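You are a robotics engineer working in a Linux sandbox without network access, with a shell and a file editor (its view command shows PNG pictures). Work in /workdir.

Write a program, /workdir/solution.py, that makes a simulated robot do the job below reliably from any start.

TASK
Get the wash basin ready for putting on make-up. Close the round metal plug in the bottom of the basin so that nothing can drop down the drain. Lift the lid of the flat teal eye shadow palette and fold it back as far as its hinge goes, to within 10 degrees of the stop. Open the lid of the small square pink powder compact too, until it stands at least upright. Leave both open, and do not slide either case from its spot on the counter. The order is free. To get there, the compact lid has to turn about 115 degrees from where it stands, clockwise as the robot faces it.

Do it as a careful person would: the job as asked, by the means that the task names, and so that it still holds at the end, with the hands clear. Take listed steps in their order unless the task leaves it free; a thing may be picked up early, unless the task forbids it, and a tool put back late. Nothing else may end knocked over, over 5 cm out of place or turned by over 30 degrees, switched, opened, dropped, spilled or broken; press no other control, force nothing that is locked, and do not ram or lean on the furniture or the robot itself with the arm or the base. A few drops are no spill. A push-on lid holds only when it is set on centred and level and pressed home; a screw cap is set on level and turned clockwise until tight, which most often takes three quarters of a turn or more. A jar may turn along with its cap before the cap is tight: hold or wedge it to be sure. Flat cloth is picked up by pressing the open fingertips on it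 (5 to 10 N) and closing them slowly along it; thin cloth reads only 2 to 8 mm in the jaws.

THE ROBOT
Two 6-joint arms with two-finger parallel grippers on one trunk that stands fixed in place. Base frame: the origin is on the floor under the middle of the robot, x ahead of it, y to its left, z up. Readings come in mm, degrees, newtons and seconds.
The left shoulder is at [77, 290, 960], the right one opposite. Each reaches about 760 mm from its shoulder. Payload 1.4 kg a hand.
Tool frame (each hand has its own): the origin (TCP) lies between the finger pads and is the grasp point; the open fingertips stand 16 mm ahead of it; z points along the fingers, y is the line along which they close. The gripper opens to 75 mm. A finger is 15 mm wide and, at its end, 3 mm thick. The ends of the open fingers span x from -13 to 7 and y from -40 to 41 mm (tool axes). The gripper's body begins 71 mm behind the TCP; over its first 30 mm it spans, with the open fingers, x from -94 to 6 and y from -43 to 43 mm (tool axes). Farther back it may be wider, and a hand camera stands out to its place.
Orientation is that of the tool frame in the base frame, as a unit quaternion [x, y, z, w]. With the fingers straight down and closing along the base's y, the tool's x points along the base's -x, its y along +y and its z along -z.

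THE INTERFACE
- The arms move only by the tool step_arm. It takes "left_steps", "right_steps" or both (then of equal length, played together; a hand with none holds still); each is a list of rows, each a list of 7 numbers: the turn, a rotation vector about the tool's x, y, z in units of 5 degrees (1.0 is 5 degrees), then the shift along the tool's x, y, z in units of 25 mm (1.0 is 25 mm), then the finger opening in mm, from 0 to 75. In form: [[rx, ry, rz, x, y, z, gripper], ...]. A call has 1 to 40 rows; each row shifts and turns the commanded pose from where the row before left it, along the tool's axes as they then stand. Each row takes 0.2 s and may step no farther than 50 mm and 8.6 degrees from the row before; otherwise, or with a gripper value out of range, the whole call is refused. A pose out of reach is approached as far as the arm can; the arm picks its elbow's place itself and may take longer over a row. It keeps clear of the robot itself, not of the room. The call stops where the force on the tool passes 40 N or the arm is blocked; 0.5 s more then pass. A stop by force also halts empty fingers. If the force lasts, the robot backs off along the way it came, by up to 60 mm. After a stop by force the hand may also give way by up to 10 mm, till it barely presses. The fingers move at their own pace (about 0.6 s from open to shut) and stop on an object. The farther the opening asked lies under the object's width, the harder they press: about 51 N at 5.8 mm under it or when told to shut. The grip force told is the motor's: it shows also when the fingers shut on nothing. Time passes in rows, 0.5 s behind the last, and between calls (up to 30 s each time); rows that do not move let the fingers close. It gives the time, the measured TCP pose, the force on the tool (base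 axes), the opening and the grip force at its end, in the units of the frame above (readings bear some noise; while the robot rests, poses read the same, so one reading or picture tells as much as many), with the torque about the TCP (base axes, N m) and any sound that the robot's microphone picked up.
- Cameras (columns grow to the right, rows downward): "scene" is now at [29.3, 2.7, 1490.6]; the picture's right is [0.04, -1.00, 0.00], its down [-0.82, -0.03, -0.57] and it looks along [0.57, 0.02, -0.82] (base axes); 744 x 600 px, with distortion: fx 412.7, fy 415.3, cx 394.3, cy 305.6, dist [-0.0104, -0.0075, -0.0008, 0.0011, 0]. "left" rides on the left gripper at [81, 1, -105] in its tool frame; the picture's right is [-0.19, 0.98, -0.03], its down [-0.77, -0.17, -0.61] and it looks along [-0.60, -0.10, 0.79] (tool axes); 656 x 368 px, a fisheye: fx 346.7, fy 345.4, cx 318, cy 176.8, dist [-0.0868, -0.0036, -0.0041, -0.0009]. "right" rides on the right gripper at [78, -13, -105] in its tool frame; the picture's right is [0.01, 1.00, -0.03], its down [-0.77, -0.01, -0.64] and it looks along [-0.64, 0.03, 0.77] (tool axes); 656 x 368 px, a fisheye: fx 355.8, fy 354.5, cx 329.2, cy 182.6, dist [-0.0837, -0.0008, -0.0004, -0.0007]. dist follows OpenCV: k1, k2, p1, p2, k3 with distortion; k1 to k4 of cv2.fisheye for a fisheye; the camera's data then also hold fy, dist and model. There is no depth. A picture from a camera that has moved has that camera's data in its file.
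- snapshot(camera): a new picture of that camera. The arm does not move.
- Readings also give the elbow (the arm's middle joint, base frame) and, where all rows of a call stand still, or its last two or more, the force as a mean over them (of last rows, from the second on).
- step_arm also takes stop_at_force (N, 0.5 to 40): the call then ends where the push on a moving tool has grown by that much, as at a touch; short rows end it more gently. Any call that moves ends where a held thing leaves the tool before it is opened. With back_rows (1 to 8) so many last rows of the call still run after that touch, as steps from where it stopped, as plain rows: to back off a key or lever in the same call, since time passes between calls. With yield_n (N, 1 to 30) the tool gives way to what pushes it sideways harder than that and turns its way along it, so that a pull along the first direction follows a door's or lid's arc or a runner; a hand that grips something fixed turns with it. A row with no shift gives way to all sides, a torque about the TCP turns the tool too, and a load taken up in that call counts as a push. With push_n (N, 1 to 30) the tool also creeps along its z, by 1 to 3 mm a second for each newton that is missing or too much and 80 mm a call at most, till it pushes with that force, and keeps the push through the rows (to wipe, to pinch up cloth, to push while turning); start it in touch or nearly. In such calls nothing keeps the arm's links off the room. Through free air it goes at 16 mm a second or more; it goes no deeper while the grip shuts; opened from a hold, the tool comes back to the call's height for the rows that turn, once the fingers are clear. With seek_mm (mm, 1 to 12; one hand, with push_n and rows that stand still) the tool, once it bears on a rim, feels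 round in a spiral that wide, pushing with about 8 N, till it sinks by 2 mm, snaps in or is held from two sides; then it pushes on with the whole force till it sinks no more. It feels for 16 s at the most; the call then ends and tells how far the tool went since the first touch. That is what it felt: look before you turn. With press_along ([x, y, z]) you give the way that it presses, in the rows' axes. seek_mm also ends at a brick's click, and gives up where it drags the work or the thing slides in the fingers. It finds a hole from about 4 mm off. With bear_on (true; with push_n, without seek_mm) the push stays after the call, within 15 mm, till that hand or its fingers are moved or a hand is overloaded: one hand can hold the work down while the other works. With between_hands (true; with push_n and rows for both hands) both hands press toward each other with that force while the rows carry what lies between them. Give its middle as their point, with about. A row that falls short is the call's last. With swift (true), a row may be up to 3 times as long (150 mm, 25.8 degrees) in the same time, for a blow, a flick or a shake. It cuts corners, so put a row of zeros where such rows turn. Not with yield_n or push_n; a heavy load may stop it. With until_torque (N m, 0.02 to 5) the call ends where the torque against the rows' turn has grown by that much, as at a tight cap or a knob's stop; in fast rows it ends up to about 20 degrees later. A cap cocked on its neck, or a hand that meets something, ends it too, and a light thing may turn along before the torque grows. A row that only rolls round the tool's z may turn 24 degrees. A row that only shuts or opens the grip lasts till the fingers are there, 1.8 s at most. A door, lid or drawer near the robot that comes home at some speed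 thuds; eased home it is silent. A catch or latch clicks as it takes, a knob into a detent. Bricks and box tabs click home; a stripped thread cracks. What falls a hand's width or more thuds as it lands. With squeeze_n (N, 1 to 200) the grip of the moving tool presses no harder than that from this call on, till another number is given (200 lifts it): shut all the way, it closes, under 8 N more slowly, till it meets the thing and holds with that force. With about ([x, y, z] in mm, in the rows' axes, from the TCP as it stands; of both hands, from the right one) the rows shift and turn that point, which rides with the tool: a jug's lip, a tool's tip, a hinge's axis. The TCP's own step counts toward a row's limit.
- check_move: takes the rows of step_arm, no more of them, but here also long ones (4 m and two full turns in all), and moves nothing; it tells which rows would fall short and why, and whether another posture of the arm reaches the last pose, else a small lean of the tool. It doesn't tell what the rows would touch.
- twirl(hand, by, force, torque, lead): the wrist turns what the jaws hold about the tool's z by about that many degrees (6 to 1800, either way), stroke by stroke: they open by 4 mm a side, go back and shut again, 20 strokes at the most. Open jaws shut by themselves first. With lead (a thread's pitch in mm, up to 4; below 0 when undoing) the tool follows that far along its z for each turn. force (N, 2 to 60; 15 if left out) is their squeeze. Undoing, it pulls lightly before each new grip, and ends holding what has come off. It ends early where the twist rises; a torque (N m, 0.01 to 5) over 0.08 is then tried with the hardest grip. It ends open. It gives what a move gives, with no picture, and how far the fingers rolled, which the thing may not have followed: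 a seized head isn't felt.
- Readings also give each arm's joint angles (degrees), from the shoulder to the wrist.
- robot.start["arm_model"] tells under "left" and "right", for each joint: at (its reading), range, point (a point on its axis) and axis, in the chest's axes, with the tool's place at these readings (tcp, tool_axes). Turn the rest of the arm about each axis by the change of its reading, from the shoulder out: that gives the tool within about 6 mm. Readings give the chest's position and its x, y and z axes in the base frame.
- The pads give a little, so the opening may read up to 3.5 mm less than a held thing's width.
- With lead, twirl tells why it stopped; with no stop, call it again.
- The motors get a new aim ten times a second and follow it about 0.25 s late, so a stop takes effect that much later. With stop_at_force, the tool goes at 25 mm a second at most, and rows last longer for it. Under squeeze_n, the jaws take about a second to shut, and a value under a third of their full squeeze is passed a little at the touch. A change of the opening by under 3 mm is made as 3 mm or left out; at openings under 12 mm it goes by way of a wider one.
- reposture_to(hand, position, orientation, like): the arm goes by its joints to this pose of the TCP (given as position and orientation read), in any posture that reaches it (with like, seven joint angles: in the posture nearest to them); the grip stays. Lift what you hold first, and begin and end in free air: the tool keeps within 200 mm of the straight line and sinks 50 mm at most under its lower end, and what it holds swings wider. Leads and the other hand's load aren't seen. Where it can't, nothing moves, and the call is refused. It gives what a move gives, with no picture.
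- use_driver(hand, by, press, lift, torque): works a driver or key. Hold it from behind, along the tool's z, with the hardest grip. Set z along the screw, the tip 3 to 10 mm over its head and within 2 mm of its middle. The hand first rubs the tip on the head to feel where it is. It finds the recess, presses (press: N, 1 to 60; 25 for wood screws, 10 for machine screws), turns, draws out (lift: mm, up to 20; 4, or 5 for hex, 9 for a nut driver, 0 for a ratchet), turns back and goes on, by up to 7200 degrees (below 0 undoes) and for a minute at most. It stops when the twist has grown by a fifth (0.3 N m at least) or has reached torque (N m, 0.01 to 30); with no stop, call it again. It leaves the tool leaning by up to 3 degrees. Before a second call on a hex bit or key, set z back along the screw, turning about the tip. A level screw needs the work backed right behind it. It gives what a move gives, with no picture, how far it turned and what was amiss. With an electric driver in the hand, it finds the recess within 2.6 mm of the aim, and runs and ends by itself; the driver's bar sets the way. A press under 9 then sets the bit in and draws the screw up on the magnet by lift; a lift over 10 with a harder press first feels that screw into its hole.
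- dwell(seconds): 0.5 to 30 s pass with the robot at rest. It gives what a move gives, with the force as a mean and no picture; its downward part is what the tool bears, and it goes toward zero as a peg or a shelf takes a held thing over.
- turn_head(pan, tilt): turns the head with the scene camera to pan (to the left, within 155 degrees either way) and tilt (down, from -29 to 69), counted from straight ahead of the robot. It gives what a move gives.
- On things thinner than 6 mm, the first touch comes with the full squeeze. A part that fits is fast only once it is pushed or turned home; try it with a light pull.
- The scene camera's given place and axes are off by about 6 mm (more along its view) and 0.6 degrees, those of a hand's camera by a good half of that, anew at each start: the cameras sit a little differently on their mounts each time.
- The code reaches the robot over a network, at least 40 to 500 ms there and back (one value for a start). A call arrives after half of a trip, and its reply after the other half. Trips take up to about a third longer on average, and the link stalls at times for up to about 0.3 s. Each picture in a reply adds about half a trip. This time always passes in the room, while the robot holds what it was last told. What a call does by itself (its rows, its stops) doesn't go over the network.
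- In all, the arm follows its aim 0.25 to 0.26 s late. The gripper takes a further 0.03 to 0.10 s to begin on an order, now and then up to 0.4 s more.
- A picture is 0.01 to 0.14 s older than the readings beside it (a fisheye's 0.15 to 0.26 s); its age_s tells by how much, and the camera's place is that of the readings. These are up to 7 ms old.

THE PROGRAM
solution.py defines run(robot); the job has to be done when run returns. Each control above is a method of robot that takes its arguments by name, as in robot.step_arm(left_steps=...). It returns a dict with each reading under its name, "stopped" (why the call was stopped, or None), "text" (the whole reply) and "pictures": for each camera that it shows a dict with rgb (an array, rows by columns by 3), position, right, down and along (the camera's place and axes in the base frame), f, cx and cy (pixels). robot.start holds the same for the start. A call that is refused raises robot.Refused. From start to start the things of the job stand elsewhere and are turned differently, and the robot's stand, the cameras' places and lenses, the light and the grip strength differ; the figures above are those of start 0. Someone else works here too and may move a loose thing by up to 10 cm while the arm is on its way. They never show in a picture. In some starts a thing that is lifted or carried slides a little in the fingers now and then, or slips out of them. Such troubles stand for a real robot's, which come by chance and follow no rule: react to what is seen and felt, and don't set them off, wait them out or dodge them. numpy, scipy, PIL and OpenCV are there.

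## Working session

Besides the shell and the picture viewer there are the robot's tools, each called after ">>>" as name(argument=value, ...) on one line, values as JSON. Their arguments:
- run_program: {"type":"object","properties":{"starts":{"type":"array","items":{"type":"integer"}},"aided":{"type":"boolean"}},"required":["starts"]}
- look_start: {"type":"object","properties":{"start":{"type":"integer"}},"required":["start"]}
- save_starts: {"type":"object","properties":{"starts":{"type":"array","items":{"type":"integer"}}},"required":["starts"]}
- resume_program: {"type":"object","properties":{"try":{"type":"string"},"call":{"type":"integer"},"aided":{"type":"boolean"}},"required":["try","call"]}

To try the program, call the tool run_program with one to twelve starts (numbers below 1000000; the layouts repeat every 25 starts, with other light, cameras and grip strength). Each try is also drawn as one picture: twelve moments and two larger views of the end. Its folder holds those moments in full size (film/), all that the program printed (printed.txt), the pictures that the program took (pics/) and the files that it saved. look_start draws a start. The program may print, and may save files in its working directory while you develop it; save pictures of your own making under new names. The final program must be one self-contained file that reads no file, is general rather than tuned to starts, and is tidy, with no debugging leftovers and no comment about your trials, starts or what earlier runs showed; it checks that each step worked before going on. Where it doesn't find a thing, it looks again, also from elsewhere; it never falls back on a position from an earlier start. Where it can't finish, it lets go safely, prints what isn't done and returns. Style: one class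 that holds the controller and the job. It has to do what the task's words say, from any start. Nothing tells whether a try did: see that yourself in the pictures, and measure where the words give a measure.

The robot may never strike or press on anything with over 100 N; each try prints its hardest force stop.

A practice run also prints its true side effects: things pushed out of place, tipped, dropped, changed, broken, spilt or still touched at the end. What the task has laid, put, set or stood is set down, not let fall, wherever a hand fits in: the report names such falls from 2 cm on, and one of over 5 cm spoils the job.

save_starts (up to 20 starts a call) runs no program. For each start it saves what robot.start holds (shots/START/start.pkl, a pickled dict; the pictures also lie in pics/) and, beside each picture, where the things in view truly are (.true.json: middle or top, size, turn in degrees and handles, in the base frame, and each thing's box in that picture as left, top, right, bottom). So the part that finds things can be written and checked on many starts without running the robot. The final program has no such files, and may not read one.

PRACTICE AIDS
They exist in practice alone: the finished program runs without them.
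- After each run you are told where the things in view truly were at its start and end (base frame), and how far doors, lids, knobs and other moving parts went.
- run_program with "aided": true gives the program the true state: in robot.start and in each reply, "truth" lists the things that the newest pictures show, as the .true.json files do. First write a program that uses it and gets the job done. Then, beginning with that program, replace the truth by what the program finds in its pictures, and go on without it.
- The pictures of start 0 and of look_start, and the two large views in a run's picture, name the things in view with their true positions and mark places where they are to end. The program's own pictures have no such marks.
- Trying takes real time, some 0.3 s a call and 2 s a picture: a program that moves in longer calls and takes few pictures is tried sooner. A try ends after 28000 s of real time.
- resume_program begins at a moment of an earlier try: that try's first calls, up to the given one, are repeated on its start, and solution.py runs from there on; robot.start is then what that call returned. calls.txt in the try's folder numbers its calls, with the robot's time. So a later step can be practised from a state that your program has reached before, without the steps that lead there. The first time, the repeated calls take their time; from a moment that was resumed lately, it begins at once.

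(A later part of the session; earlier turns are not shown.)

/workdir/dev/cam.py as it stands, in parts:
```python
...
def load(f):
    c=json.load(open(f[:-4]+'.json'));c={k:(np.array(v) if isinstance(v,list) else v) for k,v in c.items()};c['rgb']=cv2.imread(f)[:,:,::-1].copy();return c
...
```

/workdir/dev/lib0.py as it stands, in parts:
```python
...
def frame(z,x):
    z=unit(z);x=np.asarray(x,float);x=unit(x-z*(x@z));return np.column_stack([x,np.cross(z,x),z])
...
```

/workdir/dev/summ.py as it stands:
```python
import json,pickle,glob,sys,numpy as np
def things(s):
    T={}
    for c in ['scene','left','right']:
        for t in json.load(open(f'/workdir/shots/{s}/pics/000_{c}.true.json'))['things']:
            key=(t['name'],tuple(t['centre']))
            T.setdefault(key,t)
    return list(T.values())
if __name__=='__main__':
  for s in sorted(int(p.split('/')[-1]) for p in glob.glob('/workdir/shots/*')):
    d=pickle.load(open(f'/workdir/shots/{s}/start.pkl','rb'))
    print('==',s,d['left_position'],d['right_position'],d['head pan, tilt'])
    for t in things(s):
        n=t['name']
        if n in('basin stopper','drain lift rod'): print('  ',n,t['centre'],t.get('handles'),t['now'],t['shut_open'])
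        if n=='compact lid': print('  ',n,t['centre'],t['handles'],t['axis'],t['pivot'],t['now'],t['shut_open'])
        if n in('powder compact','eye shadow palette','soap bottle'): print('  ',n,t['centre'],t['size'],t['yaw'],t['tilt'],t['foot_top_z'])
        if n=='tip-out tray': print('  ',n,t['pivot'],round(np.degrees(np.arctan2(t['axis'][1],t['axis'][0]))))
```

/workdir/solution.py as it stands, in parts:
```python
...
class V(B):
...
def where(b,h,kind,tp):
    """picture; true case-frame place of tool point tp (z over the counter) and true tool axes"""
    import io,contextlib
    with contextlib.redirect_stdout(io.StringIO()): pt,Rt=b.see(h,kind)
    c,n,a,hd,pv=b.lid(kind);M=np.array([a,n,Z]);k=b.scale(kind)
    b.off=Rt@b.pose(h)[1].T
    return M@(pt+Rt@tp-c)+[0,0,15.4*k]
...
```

View /workdir/dev/t.png

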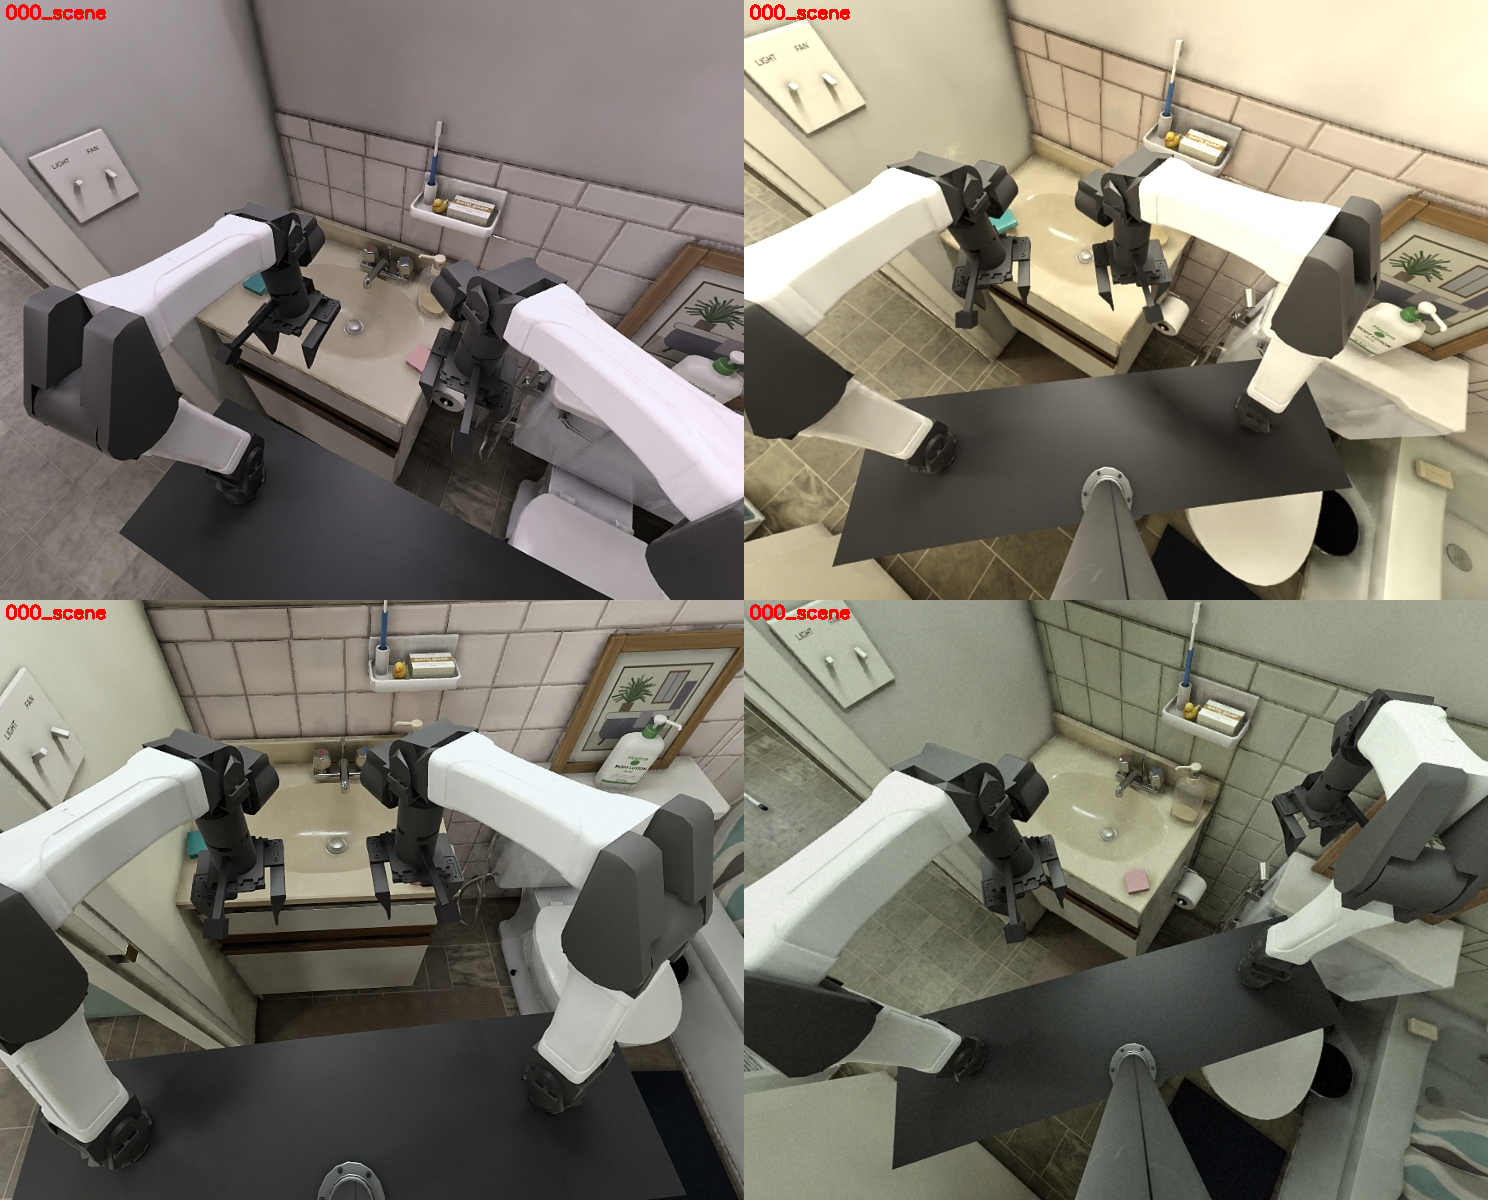

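```bash
cd /workdir && cat dev/lay.py && cat > dev/geo.py <<'E'
import sys;sys.path.insert(0,'dev')
from summ import *
np.set_printoptions(precision=0,suppress=True,linewidth=200)
def world(s):
    T=things(s);g=lambda n:[t for t in T if t['name']==n]
    st=g('basin stopper');tr=g('tip-out tray')
    if not st or not tr: return None
    o=np.array(st[0]['centre'],float);v=np.array(tr[0]['axis'],float);v*=np.sign(v[1]);u=np.cross(v,[0,0,1])
    return o,u,v,T
if __name__=='__main__':
  for s in range(25):
    w=world(s);d=pickle.load(open(f'shots/{s}/start.pkl','rb'))
    if w is None: print(s,'-',d['left_position'],d['right_position']);continue
    o,u,v,T=w
    print(s,o,round(np.degrees(np.arctan2(u[1],u[0]))),'Lwall',round(340-(np.array([250,300,0])-o)@v),'Bwall',round(215-(np.array([250,-300,0])-o)@u),np.array(d['left_position']),np.array(d['right_position']),d['head pan, tilt'],[t['size'] for t in T if t['name'] in('eye shadow palette','powder compact')])
E
python dev/geo.py
```

```text
import sys; sys.path.insert(0,'dev')
from summ import *
import cv2
img=np.full((1300,1400,3),255,np.uint8)
def P(u,v): return (int(650-v*1.2),int(350-u*1.2))
for s in range(25):
    T=things(s); g=lambda n:[t for t in T if t['name']==n]
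    st=np.array(g('basin stopper')[0]['centre']); tr=g('tip-out tray')[0]
    a=np.arctan2(tr['axis'][1],tr['axis'][0])+np.pi/2
    R=np.array([[np.cos(a),np.sin(a),0],[-np.sin(a),np.cos(a),0],[0,0,1]])
    f=lambda p:R@(np.array(p)-st)
    out=f'{s:2d} yaw {np.degrees(a):5.0f} L {f([60,300,0])[:2].round()} R {f([60,-300,0])[:2].round()} '
    for l in g('compact lid'):
        c=f(l['centre']);h=f(l['handles'][0]);d=h-c
        out+=f' | {c.round()} dir {np.degrees(np.arctan2(d[1],d[0])):5.0f}'
        n=d[:2]/np.linalg.norm(d[:2]);t=np.array([-n[1],n[0]])
        w,dp=(65,35) if c[1]>0 else (30,28)
        pts=np.array([P(*(c[:2]+i*w*t+j*dp*n)) for i,j in[(1,1),(1,-1),(-1,-1),(-1,1)]])
        cv2.polylines(img,[pts],True,(160,160,0) if c[1]>0 else (180,120,255),1)
        cv2.arrowedLine(img,P(*c[:2]),P(*h[:2]),(0,0,0),1);cv2.putText(img,str(s),P(*c[:2]),0,.4,(0,0,255))
    for b in g('soap bottle'):
        c=f(b['centre']);cv2.circle(img,P(*c[:2]),40,(0,200,200),1); out+=f' soap {c.round()}'
    for sh,col in(([60,300,0],(255,0,0)),([60,-300,0],(0,160,0))):
        c=f(sh);cv2.circle(img,P(*c[:2]),4,col,-1);cv2.putText(img,str(s),P(*c[:2]),0,.4,col)
    print(out)
    if s in(0,1,3):
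        for t in T: print('      ',t['name'],f(t['centre']).round(),t.get('size'))
cv2.circle(img,P(0,0),20,(0,0,0),2)
cv2.imwrite('dev/lay.png',img)
0 [ 588. -122.  700.] -51 Lwall 334 Bwall 291 [304. 132. 984.] [ 300. -144.  984.] [2.1, 55.1] [[64.0, 59.0, 12.0]]
1 [518. 348. 702.] -3 Lwall 401 Bwall 451 [ 269.  289. 1016.] [ 397. -301.  884.] [37.5, 53.9] [[61.0, 56.0, 11.0], [135.0, 72.0, 11.0]]
2 [694. 194. 711.] 6 Lwall 190 Bwall 708 [ 306.  249. 1029.] [269. -27. 991.] [8.7, 48.9] [[61.0, 56.0, 11.0], [124.0, 67.0, 10.0]]
3 [691. -33. 695.] -3 Lwall 29 Bwall 643 [316. 106. 982.] [ 309. -128.  981.] [-6.1, 57.9] [[63.0, 58.0, 12.0], [131.0, 71.0, 11.0]]
4 [586.  -1. 710.] -41 Lwall 330 Bwall 276 [ 312.  240. 1000.] [ 292. -418.  998.] [4.3, 58.0] [[57.0, 52.0, 10.0], [139.0, 75.0, 12.0]]
5 [613. -42. 701.] -43 Lwall 337 Bwall 305 [292. 162. 987.] [261. -80. 988.] [-5.9, 53.3] [[62.0, 57.0, 11.0]]
6 [532. 342. 703.] -3 Lwall 396 Bwall 465 [246. 309. 986.] [271.   9. 987.] [24.9, 49.4] [[65.0, 59.0, 12.0], [129.0, 70.0, 11.0]]
7 [560. -61. 693.] -51 Lwall 354 Bwall 224 [306. 130. 973.] [ 300. -144.  972.] [-11.1, 58.6] [[60.0, 55.0, 11.0], [122.0, 66.0, 10.0]]
8 [593.  -1. 706.] -39 Lwall 321 Bwall 294 [291. 160. 986.] [263. -76. 986.] [-7.0, 61.4] [[61.0, 56.0, 11.0], [122.0, 66.0, 10.0]]
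9 [623. -96. 701.] -51 Lwall 378 Bwall 293 [302. 139. 986.] [ 271. -449.  982.] [-13.6, 48.8] [[63.0, 58.0, 12.0]]
10 [619. -71. 708.] -47 Lwall 353 Bwall 302 [301. 142. 991.] [ 250. -105. 1016.] [1.7, 48.3] [[59.0, 54.0, 11.0], [127.0, 68.0, 11.0]]
11 [495. 409. 706.] 3 Lwall 437 Bwall 495 [ 270.  365. 1034.] [ 397. -302.  884.] [43.1, 49.2] [[56.0, 51.0, 10.0]]
12 [627.  -5. 702.] -39 Lwall 340 Bwall 323 [324. 223. 987.] [ 314. -115.  988.] [18.9, 58.8] [[57.0, 52.0, 10.0], [132.0, 71.0, 11.0]]
13 [592. -40. 704.] -47 Lwall 355 Bwall 261 [ 290.  168. 1012.] [ 276. -443.  988.] [-4.3, 52.3] [[59.0, 54.0, 11.0]]
14 [608. -11. 712.] -43 Lwall 360 Bwall 277 [310. 122. 992.] [ 251. -107. 1024.] [2.4, 46.1] [[59.0, 54.0, 11.0]]
15 [ 636. -109.  702.] -48 Lwall 352 Bwall 332 [ 256.   90. 1020.] [ 266. -461.  982.] [-15.0, 65.9] [[62.0, 57.0, 11.0]]
16 [576. -60. 710.] -45 Lwall 319 Bwall 273 [307. 127. 995.] [ 286. -168.  995.] [-1.1, 57.4] [[59.0, 54.0, 11.0]]
17 [489. 391. 705.] 2 Lwall 424 Bwall 475 [310. 383. 990.] [272.  19. 990.] [28.6, 63.7] [[64.0, 59.0, 12.0], [131.0, 70.0, 11.0]]
18 [552. -23. 710.] -47 Lwall 341 Bwall 218 [257.  94. 998.] [ 251. -107. 1025.] [20.4, 60.7] [[58.0, 53.0, 11.0]]
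19 [610. -15. 696.] -46 Lwall 379 Bwall 262 [294. 156. 983.] [ 284. -429. 1010.] [19.8, 48.8] [[57.0, 52.0, 10.0]]
20 [558. -75. 695.] -48 Lwall 317 Bwall 255 [331. 217. 983.] [ 274. -446. 1002.] [0.0, 55.7] [[135.0, 73.0, 11.0], [55.0, 51.0, 10.0]]
21 [555. 357. 699.] -6 Lwall 428 Bwall 454 [263. 290. 982.] [270.  38. 982.] [24.0, 45.6] [[59.0, 54.0, 11.0], [129.0, 69.0, 11.0]]
22 [503. 380. 700.] -2 Lwall 430 Bwall 441 [317. 425. 987.] [ 397. -297.  884.] [23.8, 51.0] [[62.0, 57.0, 11.0], [135.0, 73.0, 11.0]]
23 [700.  42. 709.] -5 Lwall 118 Bwall 638 [ 243.  124. 1033.] [256. -95. 998.] [17.1, 38.4] []
24 [623. -31. 706.] -39 Lwall 317 Bwall 336 [306. 135. 989.] [ 309. -136.  993.] [0.0, 57.8] [[64.0, 59.0, 12.0]]
```

```bash
cd /workdir && mkdir -p src && cat > src/a_head.py <<'E'
"""Closes the basin's plug and opens the eye shadow palette and the powder compact.

Lengths are in mm, angles in degrees, poses are 4 x 4 matrices. A case's frame lies in the middle
of its underside: x along the hinge, y toward the tab, z up.
"""
from itertools import product
from types import SimpleNamespace

import cv2
import numpy as np
from scipy.optimize import least_squares
from scipy.spatial.transform import Rotation

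X, Y, Z = np.eye(3)
ORIGIN = np.zeros(3)
HANDS = ("left", "right")
OTHER = {"left": "right", "right": "left"}
MIRROR = {"left": -1, "right": 1}
JOINT_RANGE = np.array([[-148, 173], [-88, 118], [2, 175], [-88, 88], [2, 178], [-118, 118]], float)
JOINT_STIFFNESS = np.array([80, 80, 80, 10, 10, 10.0])  # N m per radian
JOINT_PLAY = np.array([[-0.27, -0.85, -0.2, -0.45, -0.22, -0.3], [0.2, 0.42, 0.4, 0.1, 0.3, 0.35]])
PARKED = np.array([10, -30, 75, 15, 140, 0.0])
TIP = np.array([0, 0, 16.0])
# Spheres (x, y, z, radius) round the gripper's body, the wrist and the camera, in the tool frame.
HAND_SPHERES = np.array([[x, y, -86, 16] for x in (-80, -8) for y in (-30, 30)]
                        + [[-44, 0, -122, 32], [-44, 0, -166, 42], [42, 0, -112, 16], [85, 0, -108, 22]], float)


def unit(v):
    return np.asarray(v, float) / np.linalg.norm(v, axis=-1, keepdims=True)


def pose(position=ORIGIN, rotation=np.eye(3)):
    result = np.eye(4)
    result[:3, :3], result[:3, 3] = rotation, position
    return result


def turn(axis, degrees, about=ORIGIN):
    rotation = Rotation.from_rotvec(unit(axis) * np.radians(degrees)).as_matrix()
    return pose(about - rotation @ about, rotation)


def axes(z, x):
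    """Rotation with this z axis and an x axis as near as can be to the one given."""
    z = unit(z)
    x = unit(x - z * (x @ z))
    return np.column_stack([x, np.cross(z, x), z])


def apply(frame, points):
    return np.asarray(points, float) @ frame[:3, :3].T + frame[:3, 3]


def inverse(frame):
    return pose(-frame[:3, :3].T @ frame[:3, 3], frame[:3, :3].T)


def twist(frame):
    """The rotation vector of a pose, in degrees."""
    return np.degrees(Rotation.from_matrix(frame[:3, :3]).as_rotvec())


def nudge(x, about=ORIGIN):
    """Pose that turns by the rotation vector x[3:6] about a point and shifts by x[:3]."""
    rotation = Rotation.from_rotvec(np.radians(x[3:6])).as_matrix()
    return pose(x[:3] + about - rotation @ about, rotation)


def spin(index, radians):
    """Rotation about the x, y or z axis."""
    c, s = np.cos(radians), np.sin(radians)
    i, j = (index + 1) % 3, (index + 2) % 3
    result = np.eye(3)
    result[i, i], result[j, j], result[j, i], result[i, j] = c, c, s, -s
    return result


WRIST_TO_TOOL = pose([166.3, 0, -44], spin(1, np.pi / 2))


def shoulder(hand):
    return np.array([60, -300 * MIRROR[hand], 960.0])


def chain(hand, joints):
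    """Forward kinematics: the tool's pose, and a point on and the axis of each joint."""
    s, q = MIRROR[hand], np.radians(joints)
    links = (([0, 0, 0], 2, s, 0), ([20, 0, 0], 1, 1, 0), ([0, 0, 264], 1, 1, np.pi / 2),
             ([245, 0, 60], 1, 1, 0), ([74, 0, 0], 2, -s, np.pi / 2), ([0, 0, 0], 0, s, 0))
    point, rotation, points, directions = shoulder(hand), np.eye(3), [], []
    for angle, (offset, index, sign, zero) in zip(q, links):
        point = point + rotation @ offset
        points.append(point)
        directions.append(sign * rotation[:, index])
        rotation = rotation @ spin(index, sign * (angle - zero))
    return pose(point, rotation) @ WRIST_TO_TOOL, np.array(points), np.array(directions)


def joints_for(hand, tool):
    """Inverse kinematics; holds NaN where the pose is out of reach."""
    s, wrist = MIRROR[hand], tool @ inverse(WRIST_TO_TOOL)
    w = wrist[:3, 3] - shoulder(hand)
    yaw = np.arctan2(w[1], w[0])
    local = spin(2, -yaw) @ wrist[:3, :3]
    pitch, swing = np.arctan2(-local[2, 0], local[0, 0]), np.arcsin(np.clip(local[1, 0], -1, 1))
    rest = (spin(1, pitch) @ spin(2, swing)).T @ local
    out, up = np.hypot(w[0], w[1]) - 20 - 74 * np.cos(pitch), w[2] + 74 * np.sin(pitch)
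    upper, fore = 264, np.hypot(245, 60)
    cosine = (out ** 2 + up ** 2 - upper ** 2 - fore ** 2) / (2 * upper * fore)
    bend = np.arccos(cosine) if abs(cosine) <= 1 else np.nan
    lift = np.arctan2(out, up) - np.arctan2(fore * np.sin(bend), upper + fore * np.cos(bend))
    elbow = bend + np.arctan2(60, 245)
    return np.degrees([s * yaw, lift, elbow, pitch - lift - elbow + np.pi / 2, np.pi / 2 - s * swing,
                       s * np.arctan2(rest[2, 1], rest[1, 1])])


def jacobian(hand, joints, point):
    """Motion of a tool point (mm per radian) and turn of the tool, for each joint."""
    tool, points, directions = chain(hand, joints)
    return np.vstack([np.cross(directions, apply(tool, point) - points).T, directions.T])

E
cat > dev/p1.py <<'E'
exec(open('src/a_head.py').read())
np.set_printoptions(precision=0,suppress=True,linewidth=200)
q=np.array([30.2,14.1,87.9,78.7,89.8,29.9]);T=chain('left',q)[0];print(T[:3,3],joints_for('left',T))
for q in([10,-30,75,15,140,0],[10,-30,60,0,140,0],[10,-35,60,10,130,0],[15,-35,55,10,125,0],[15,-35,55,30,125,30],[20,-35,55,35,110,0]):
    T,P,A=chain('left',q);print(q,T[:3,3],T[:3,2]*100,'elbow',P[2],P[3],P[4],'cam',apply(T,[85,0,-108]))
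    print('   hides',*[(np.array([29,0])+(p[:2]-[29,0])*690/(1490-p[2])) for p in(P[2],P[3],P[4],apply(T,[-94,0,-90]),T[:3,3])])
E
python dev/p1.py
```

```text
[304. 132. 984.] [30. 14. 88. 79. 90. 30.]
[10, -30, 75, 15, 140, 0] [ 277.  391. 1457.] [68. 66. 32.] elbow [ -50.  319. 1189.] [  79.  297. 1404.] [ 142.  286. 1441.] cam [ 245.  313. 1348.]
   hides [-153.  731.] [ 428. 2389.] [1625. 4046.] [ -5023. -12273.] [5150. 8091.]
[10, -30, 60, 0, 140, 0] [ 168.  410. 1565.] [45. 70. 56.] elbow [ -50.  319. 1189.] [  19.  307. 1431.] [  56.  301. 1495.] cam [ 192.  322. 1463.]
   hides [-153.  731.] [ -86. 3581.] [ -3723. -42416.] [ -145. -3448.] [-1241. -3752.]
[10, -35, 60, 10, 130, 0] [ 147.  393. 1563.] [54. 56. 63.] elbow [ -69.  323. 1176.] [ -21.  314. 1424.] [  21.  307. 1484.] cam [ 157.  321. 1447.]
   hides [-187.  710.] [-491. 3269.] [ -961. 36996.] [   97. -3473.] [-1079. -3697.]
[15, -35, 55, 10, 125, 0] [ 123.  382. 1587.] [54. 45. 71.] elbow [ -67.  334. 1176.] [ -40.  327. 1427.] [  -5.  317. 1491.] cam [ 135.  315. 1468.]
   hides [-182.  735.] [-732. 3581.] [  21420. -201271.] [  322. -3120.] [ -636. -2715.]
[15, -35, 55, 30, 125, 30] [ 168.  351. 1541.] [75. 39. 53.] elbow [ -67.  334. 1176.] [ -40.  327. 1427.] [  14.  312. 1475.] cam [ 141.  258. 1443.]
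   hides [-182.  735.] [-732. 3581.] [ -629. 13962.] [ -122. -5270.] [-1851. -4746.]
[20, -35, 55, 35, 110, 0] [ 183.  316. 1523.] [84.  6. 54.] elbow [ -63.  345. 1176.] [ -38.  336. 1427.] [  19.  315. 1469.] cam [ 138.  293. 1395.]
   hides [-174.  759.] [-702. 3675.] [ -299. 10570.] [ -278. -3690.] [-3181. -6597.]
```

```bash
cd /workdir && sed -i 's/^for q in(.*/for q in([0,-30,155,10,45,0],[0,-30,160,10,45,0],[0,-35,165,0,40,0],[5,-35,160,20,50,0],[5,-35,160,30,50,20],[5,-35,165,10,40,-30]):/' dev/p1.py && python dev/p1.py
```

```text
[304. 132. 984.] [30. 14. 88. 79. 90. 30.]
[0, -30, 155, 10, 45, 0] [287. 182. 931.] [ 50. -71. -50.] elbow [ -52.  300. 1189.] [ 183.  300. 1097.] [ 235.  300. 1045.] cam [173. 259. 925.]
   hides [-156.  687.] [300. 527.] [349. 465.] [460. 379.] [348. 225.]
[0, -30, 160, 10, 45, 0] [264. 182. 902.] [ 45. -71. -54.] elbow [ -52.  300. 1189.] [ 174.  300. 1077.] [ 222.  300. 1020.] cam [149. 259. 906.]
   hides [-156.  687.] [272. 501.] [312. 441.] [412. 355.] [304. 214.]
[0, -35, 165, 0, 40, 0] [265. 173. 915.] [ 49. -77. -41.] elbow [ -71.  300. 1176.] [ 155.  300. 1065.] [ 212.  300. 1017.] cam [157. 255. 894.]
   hides [-192.  660.] [233. 487.] [295. 438.] [402. 358.] [312. 207.]
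[5, -35, 160, 20, 50, 0] [233. 178. 895.] [ 38. -68. -63.] elbow [ -71.  311. 1176.] [ 163.  291. 1085.] [ 206.  287. 1024.] cam [123. 257. 914.]
   hides [-191.  685.] [258. 496.] [291. 426.] [380. 330.] [266. 206.]
[5, -35, 160, 30, 50, 20] [196. 169. 894.] [ 27. -67. -69.] elbow [ -71.  311. 1176.] [ 163.  291. 1085.] [ 194.  288. 1018.] cam [ 86. 226. 952.]
   hides [-191.  685.] [258. 496.] [271. 421.] [342. 330.] [223. 196.]
[5, -35, 165, 10, 40, -30] [242. 170. 889.] [ 34. -80. -49.] elbow [ -71.  311. 1176.] [ 154.  292. 1065.] [ 202.  288. 1008.] cam [172. 287. 870.]
   hides [-191.  685.] [233. 473.] [276. 412.] [345. 302.] [274. 196.]
```

```bash
cd /workdir && sed -i 's/^PARKED = .*/PARKED = np.array([12, -32, 112, -15, 70, 0.0])/' src/a_head.py && cat > src/b_view.py <<'E'

def project(view, points):
    """Pixels of points that are given in the camera's frame."""
    x, y, z = np.moveaxis(np.asarray(points, float), -1, 0)
    d = view.dist
    if view.fisheye:
        radius = np.hypot(x, y) + 1e-9
        angle = np.arctan2(radius, z)
        gain = angle * np.polyval([*d[::-1], 1], np.minimum(angle, 1.3) ** 2) / radius
        u, v = x * gain, y * gain
    else:
        a, b = x / z, y / z
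        r2 = a * a + b * b
        gain = 1 + r2 * (d[0] + r2 * (d[1] + r2 * d[4]))
        u = a * gain + 2 * d[2] * a * b + d[3] * (r2 + 2 * a * a)
        v = b * gain + 2 * d[3] * a * b + d[2] * (r2 + 2 * b * b)
    return np.stack([u, v], -1) * view.matrix[[0, 1], [0, 1]] + view.matrix[:2, 2]


def rays(view, pixels):
    """Directions of pixels in the camera's frame."""
    undistort = cv2.fisheye.undistortPoints if view.fisheye else cv2.undistortPoints
    flat = undistort(np.asarray(pixels, float).reshape(-1, 1, 2), view.matrix, view.dist)[:, 0]
    return unit(np.c_[flat, np.ones(len(flat))])


def on_level(view, pixels, height, frame=np.eye(4)):
    """Where the rays of pixels meet the plane z = height of a frame, in that frame."""
    camera = inverse(frame) @ view.camera
    directions = rays(view, pixels) @ camera[:3, :3].T
    return camera[:3, 3] + directions * ((height - camera[2, 3]) / directions[:, 2:])


def sample(image, pixels):
    pixels = np.asarray(pixels, np.float32)
    return cv2.remap(image, pixels[..., 0], pixels[..., 1], cv2.INTER_LINEAR, borderMode=cv2.BORDER_REPLICATE)

E
cat > src/c_robot.py <<'E'

class Basin:
    """The controller and the job."""

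    def __init__(self, robot):
        self.robot = robot
        self.state = dict(robot.start)
        self.aim = {hand: self.tool(hand) for hand in HANDS}
        self.opening = {hand: 75.0 for hand in HANDS}
        self.play = {hand: JOINT_PLAY.copy() for hand in HANDS}
        self.mount = {}
        self.room = None

    # ---- readings

    def tool(self, hand):
        return pose(self.state[hand + "_position"], Rotation.from_quat(self.state[hand + "_orientation"]).as_matrix())

    def joints(self, hand):
        read = np.delete(self.state[hand + "_joint angles"], 2)
        return read + np.clip(np.nan_to_num(joints_for(hand, self.tool(hand)) - read), -0.3, 0.3) / 3

    def width(self, hand):
        return self.state[hand + "_gripper_width"]

    def lag(self, hand):
        """How far each joint stays behind its aim."""
        return joints_for(hand, self.aim[hand]) - self.joints(hand)

    def force(self, hand, point=TIP):
        """The force that the hand exerts at a tool point, from the give of its joints."""
        weight = 1 / np.array([0.4, 1, 0.5, 0.06, 0.06, 0.06])
        torque = np.radians(self.lag(hand)) * JOINT_STIFFNESS
        lever = jacobian(hand, self.joints(hand), point)[:3].T / 1000
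        return np.linalg.lstsq(lever * weight[:, None], torque * weight, rcond=None)[0]

    def look(self, name):
        self.state.update(self.robot.snapshot(camera=name))
        return self.view(name)

    def view(self, name):
        shot = self.state["pictures"][name]
        u, _, v = np.linalg.svd(np.column_stack([shot["right"], shot["down"], shot["along"]]))
        camera = self.tool(name) @ self.mount[name] if name in self.mount else pose(shot["position"], u @ v)
        return SimpleNamespace(name=name, rgb=np.asarray(shot["rgb"], np.float32), camera=camera,
                               dist=np.array(shot["dist"], float), fisheye=shot["model"] == "fisheye",
                               matrix=np.array([[shot["f"], 0, shot["cx"]], [0, shot["fy"], shot["cy"]], [0, 0, 1]]))

    # ---- motion

    def follow(self, paths, **options):
        """Plays a list of poses for each hand named. Returns why it stopped early, or None."""
        count = max(len(path) for path in paths.values())
        for first in range(0, count, 40):
            steps, aims = {}, {}
            for hand, path in paths.items():
                aims[hand], steps[hand + "_steps"] = self.aim[hand], []
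                for index in range(first, min(count, first + 40)):
                    target = path[min(index, len(path) - 1)]
                    change = inverse(aims[hand]) @ target
                    steps[hand + "_steps"].append(np.r_[twist(change) / 5, change[:3, 3] / 25, self.opening[hand]].tolist())
                    aims[hand] = target
            self.state.update(self.robot.step_arm(**steps, **options))
            self.aim.update(aims)
            reason = self.state["stopped"] or ("out of reach" if "out of reach" in self.state["text"] else None)
            if reason:
                self.aim.update({hand: self.tool(hand) for hand in paths})
                return reason
        return None

    def line(self, hand, *targets, mm=25, degrees=6):
        """Poses on straight lines from the hand's aim through the targets."""
        start, path = self.aim[hand], []
        for target in targets:
            shift, spun = target[:3, 3] - start[:3, 3], twist(target @ inverse(start))
            count = int(max(np.linalg.norm(shift) / mm, np.linalg.norm(spun) / degrees)) + 1
            path += [nudge(np.r_[shift, spun] * step / count, start[:3, 3]) @ start for step in range(1, count + 1)]
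            start = target
        return path

    def sweep(self, hand, *postures):
        """Poses that take the joints evenly from the hand's aim through the postures."""
        start, path = joints_for(hand, self.aim[hand]), []
        for posture in postures:
            count = int(np.abs(posture - start).max() / 5) + 1
            path += [chain(hand, q)[0] for q in np.linspace(start, posture, count + 1)[1:]]
            start = posture
        return self.line(hand, *path, mm=48, degrees=8.4)

    def move(self, hand, *targets, mm=25, degrees=6, **options):
        return self.follow({hand: self.line(hand, *targets, mm=mm, degrees=degrees)}, **options)

    def grip(self, hand, opening, **options):
        self.opening[hand] = float(opening)
        self.follow({hand: [self.aim[hand]] * 2}, **options)
        return self.width(hand)

    def settle(self, hand, target, point=TIP, tries=2, within=0.7, mm=8):
        """Brings a tool point to its place in the target pose, allowing for the joints' friction."""
        goal = apply(target, point)
        for _ in range(tries):
            q, (low, high) = self.joints(hand), self.play[hand]
            here = apply(self.tool(hand), point)
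            change = joints_for(hand, target) - q
            if np.isnan(change).any():
                raise RuntimeError("a pose is out of reach")
            change *= np.abs(change) > [0.5, 0.5, 0.12, 0.08, 0.08, 0.4]
            rest = goal - here - apply(chain(hand, q + change)[0], point) + apply(chain(hand, q)[0], point)
            light = np.radians(jacobian(hand, q + change, point)[:3]) * [0, 0, 1, 1, 1, 0]
            change += light.T @ np.linalg.solve(light @ light.T + 0.3 * np.eye(3), rest)
            lead = np.where(change > 0.06, high, np.where(change < -0.06, low, np.clip(self.lag(hand), low + 0.1, high - 0.1)))
            count = int(np.linalg.norm(goal - here) / mm) + 1
            path = [chain(hand, q + lead + change * min(1, step / count))[0] for step in range(1, count + 3)]
            if self.move(hand, *path, mm=45):
                return
            moved, lag = (self.joints(hand) - q) * np.sign(change), self.lag(hand)
            for j in np.flatnonzero((np.abs(change) > 0.2) | ((np.abs(change) > 0.06) & (moved > 0.12))):
                side = int(change[j] > 0)
                self.play[hand][side, j] += np.clip(0.7 * (lag[j] - self.play[hand][side, j]), -0.5, 0.5)
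            if np.linalg.norm(apply(self.tool(hand), point) - goal) < within:
                return

    @staticmethod
    def loaded(hand, tool, force, point=TIP, torque=ORIGIN):
        """The aim at which the hand, staying in this pose, exerts a force at a tool point."""
        q = joints_for(hand, tool)
        effort = jacobian(hand, q, point).T @ np.r_[force / 1000, torque]
        return chain(hand, q + np.degrees(effort / JOINT_STIFFNESS))[0]

    # ---- planning

    @staticmethod
    def spheres(hand, posture):
        """Centres and radii of spheres that cover the arm down to the gripper's body."""
        tool, points, _ = chain(hand, posture)
        centres = np.vstack([apply(tool, HAND_SPHERES[:, :3]), np.linspace(points[2], points[3], 5)])
        return centres, np.r_[HAND_SPHERES[:, 3], 50, 45, 45, 45, 45]

    def room_gap(self, points):
        """Distance of points from the robot's table, the walls and the fittings behind the bowl."""
        def from_box(p, low, high):
            return np.linalg.norm(np.maximum(0, np.maximum(np.subtract(low, p), p - high)), axis=-1)

        gap = from_box(points, [-200, -520, 880], [200, 520, 922])
        if self.room is not None:
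            p = apply(inverse(self.room), points)
            gap = np.min([gap, 340 - p[:, 1], 205 - p[:, 0], from_box(p, [60, -115, 0], [220, 60, 95]),
                          from_box(p, [135, -270, 215], [220, -85, 440])], axis=0)
        return gap

    def clearance(self, hand, posture, counter=True):
        centres, radii = self.spheres(hand, posture)
        gap = self.room_gap(centres)
        if counter and self.room is not None:
            gap = np.minimum(gap, centres[:, 2] - self.room[2, 3] + 15)
        return (gap - radii).min()

    @staticmethod
    def slack(posture):
        """Degrees left to the nearest joint limit or to the stretched elbow."""
        if np.isnan(posture).any():
            return -90
        return min((posture - JOINT_RANGE[:, 0]).min(), (JOINT_RANGE[:, 1] - posture).min(), posture[2] - 18)

    def viewpoints(self, hand, target, distance=230):
        """Postures from which the hand's camera sees a point, the best first."""
        found = []
        for azimuth, elevation, roll, more in product(range(0, 360, 20), (40, 50, 60, 70), (-60, -30, 0, 30, 60), (0, 60)):
            sight = spin(2, np.radians(azimuth)) @ spin(1, np.radians(elevation)) @ X
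            rotation = axes(sight, -Z) @ spin(2, np.radians(roll)) @ spin(1, np.radians(45))
            posture = joints_for(hand, pose(target - (distance + more) * sight - rotation @ HAND_SPHERES[-1, :3], rotation))
            if self.slack(posture) > 6 and self.clearance(hand, posture) > 35:
                found.append((0.15 * abs(roll) + 0.15 * more + 0.05 * abs(posture[5]) - elevation, posture))
        return [posture for _, posture in sorted(found, key=lambda item: item[0])]

    def park(self, *hands):
        self.follow({hand: self.sweep(hand, PARKED) for hand in hands})
E
cat > src/dbg.py <<'E'

import pickle,time,traceback
np.set_printoptions(precision=1,suppress=True,linewidth=200)
class Spy:
    def __init__(s,r): s.r=r;s.start=r.start;s.Refused=r.Refused;s.n=0;s.truth={};s.note(r.start)
    def note(s,res):
        for t in res.get('truth',[]) or []:
            n=t['name']
            if n=='compact lid': n='plid' if np.linalg.norm(np.subtract(t['handles'][0],t['pivot']))>65 else 'clid'
            s.truth[n]=dict(t,n=s.n)
    def __getattr__(s,k):
        def f(**a):
            res=getattr(s.r,k)(**a);s.n+=1;s.note(res)
            for l in res['text'].split('\n'):
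                if k!='snapshot' and l.strip() and not l.startswith(('left_','right_','time_s','chest','head')) and 'allow a turn' not in l: print(s.n,'TEXT',l[:150])
            return res
        return f
class Dev(Basin):
    LOG=[];VIEWS=[];MARKS={}
    def follow(s,paths,**k):
        r=Basin.follow(s,paths,**k)
        for h in paths: s.LOG.append(dict(n=s.robot.n,t=s.state['time_s'],h=h,aim=s.aim[h],tool=s.tool(h),q=s.joints(h),lag=s.lag(h),g=s.width(h),stop=r))
        return r
    def look(s,name):
        v=Basin.look(s,name)
        s.VIEWS.append(dict(v.__dict__,rgb=v.rgb.astype(np.uint8),n=s.robot.n,truth=dict(s.robot.truth),tools={h:s.tool(h) for h in HANDS},widths={h:s.width(h) for h in HANDS}))
        return v
    def mark(s,tag,**extra):
        print('MARK',tag,s.robot.n,s.state['time_s'])
        s.MARKS[tag]=(s.state['time_s'],pickle.dumps(dict({k:v for k,v in s.__dict__.items() if k not in('robot','state')},**extra)))
    def true_room(s):
        T=s.robot.truth;o=np.array(T['basin stopper']['centre'],float);v=np.array(T['tip-out tray']['axis'],float);v=unit(v*np.sign(v[1]))
        return pose(o+97*Z,np.column_stack([np.cross(v,Z),v,Z]))
    def tell(s,*names):
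        print('     true',*[' '.join(f'{k} {t[k]}' for k in('centre','now','yaw','tilt') if k in t)+' |' for t in(s.robot.truth.get(n,{}) for n in names)])
def run(robot):
    b=Dev(Spy(robot))
    if 'RESUME' in globals(): b.__dict__.update(pickle.loads(RESUME))
    try: job(b)
    except Exception: print(traceback.format_exc()[-900:])
    pickle.dump(dict(log=b.LOG,marks=b.MARKS),open('log.pkl','wb'));pickle.dump(b.VIEWS,open('views.pkl','wb'));print(' '*1600)
E
cat > src/mk <<'E'
#!/bin/sh
# mk job [run mark]
cd /workdir; cat src/[a-z]_*.py src/dbg.py dev/$1.py > solution.py
[ -n "$2" ] && python - $2 $3 <<'P'
import sys,glob,pickle
d=glob.glob('/workdir/runs/%s*'%sys.argv[1])[0]
t,s=pickle.load(open(d+'/log.pkl','rb'))['marks'][sys.argv[2]]
open('/workdir/solution.py','a').write('\nRESUME=%r\nFROM=%r\n'%(s,sys.argv[2]))
print(d,'call',[l.split()[0] for l in open(d+'/calls.txt') if l.split()[0].isdigit() and abs(float(l.split()[1])-t)<.06])
P
exit 0
E
chmod +x src/mk; cat > dev/j1.py <<'E'
def job(b):
    b.park(*HANDS);b.look('scene');b.room=b.true_room();T=b.robot.truth
    for n in('plid','clid','basin stopper'):
        c=np.array(T[n]['centre'],float);h=min(HANDS,key=lambda h:abs(np.linalg.norm((c-shoulder(h))[:2])-430))
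        t0=time.time();V=b.viewpoints(h,c,280 if n[0]=='b' else 230);print(n,h,len(V),V[:1],time.time()-t0)
        if V: b.follow({h:b.sweep(h,V[0])});b.look(h);b.park(h)
E
src/mk j1
```

```text
(no output)
```

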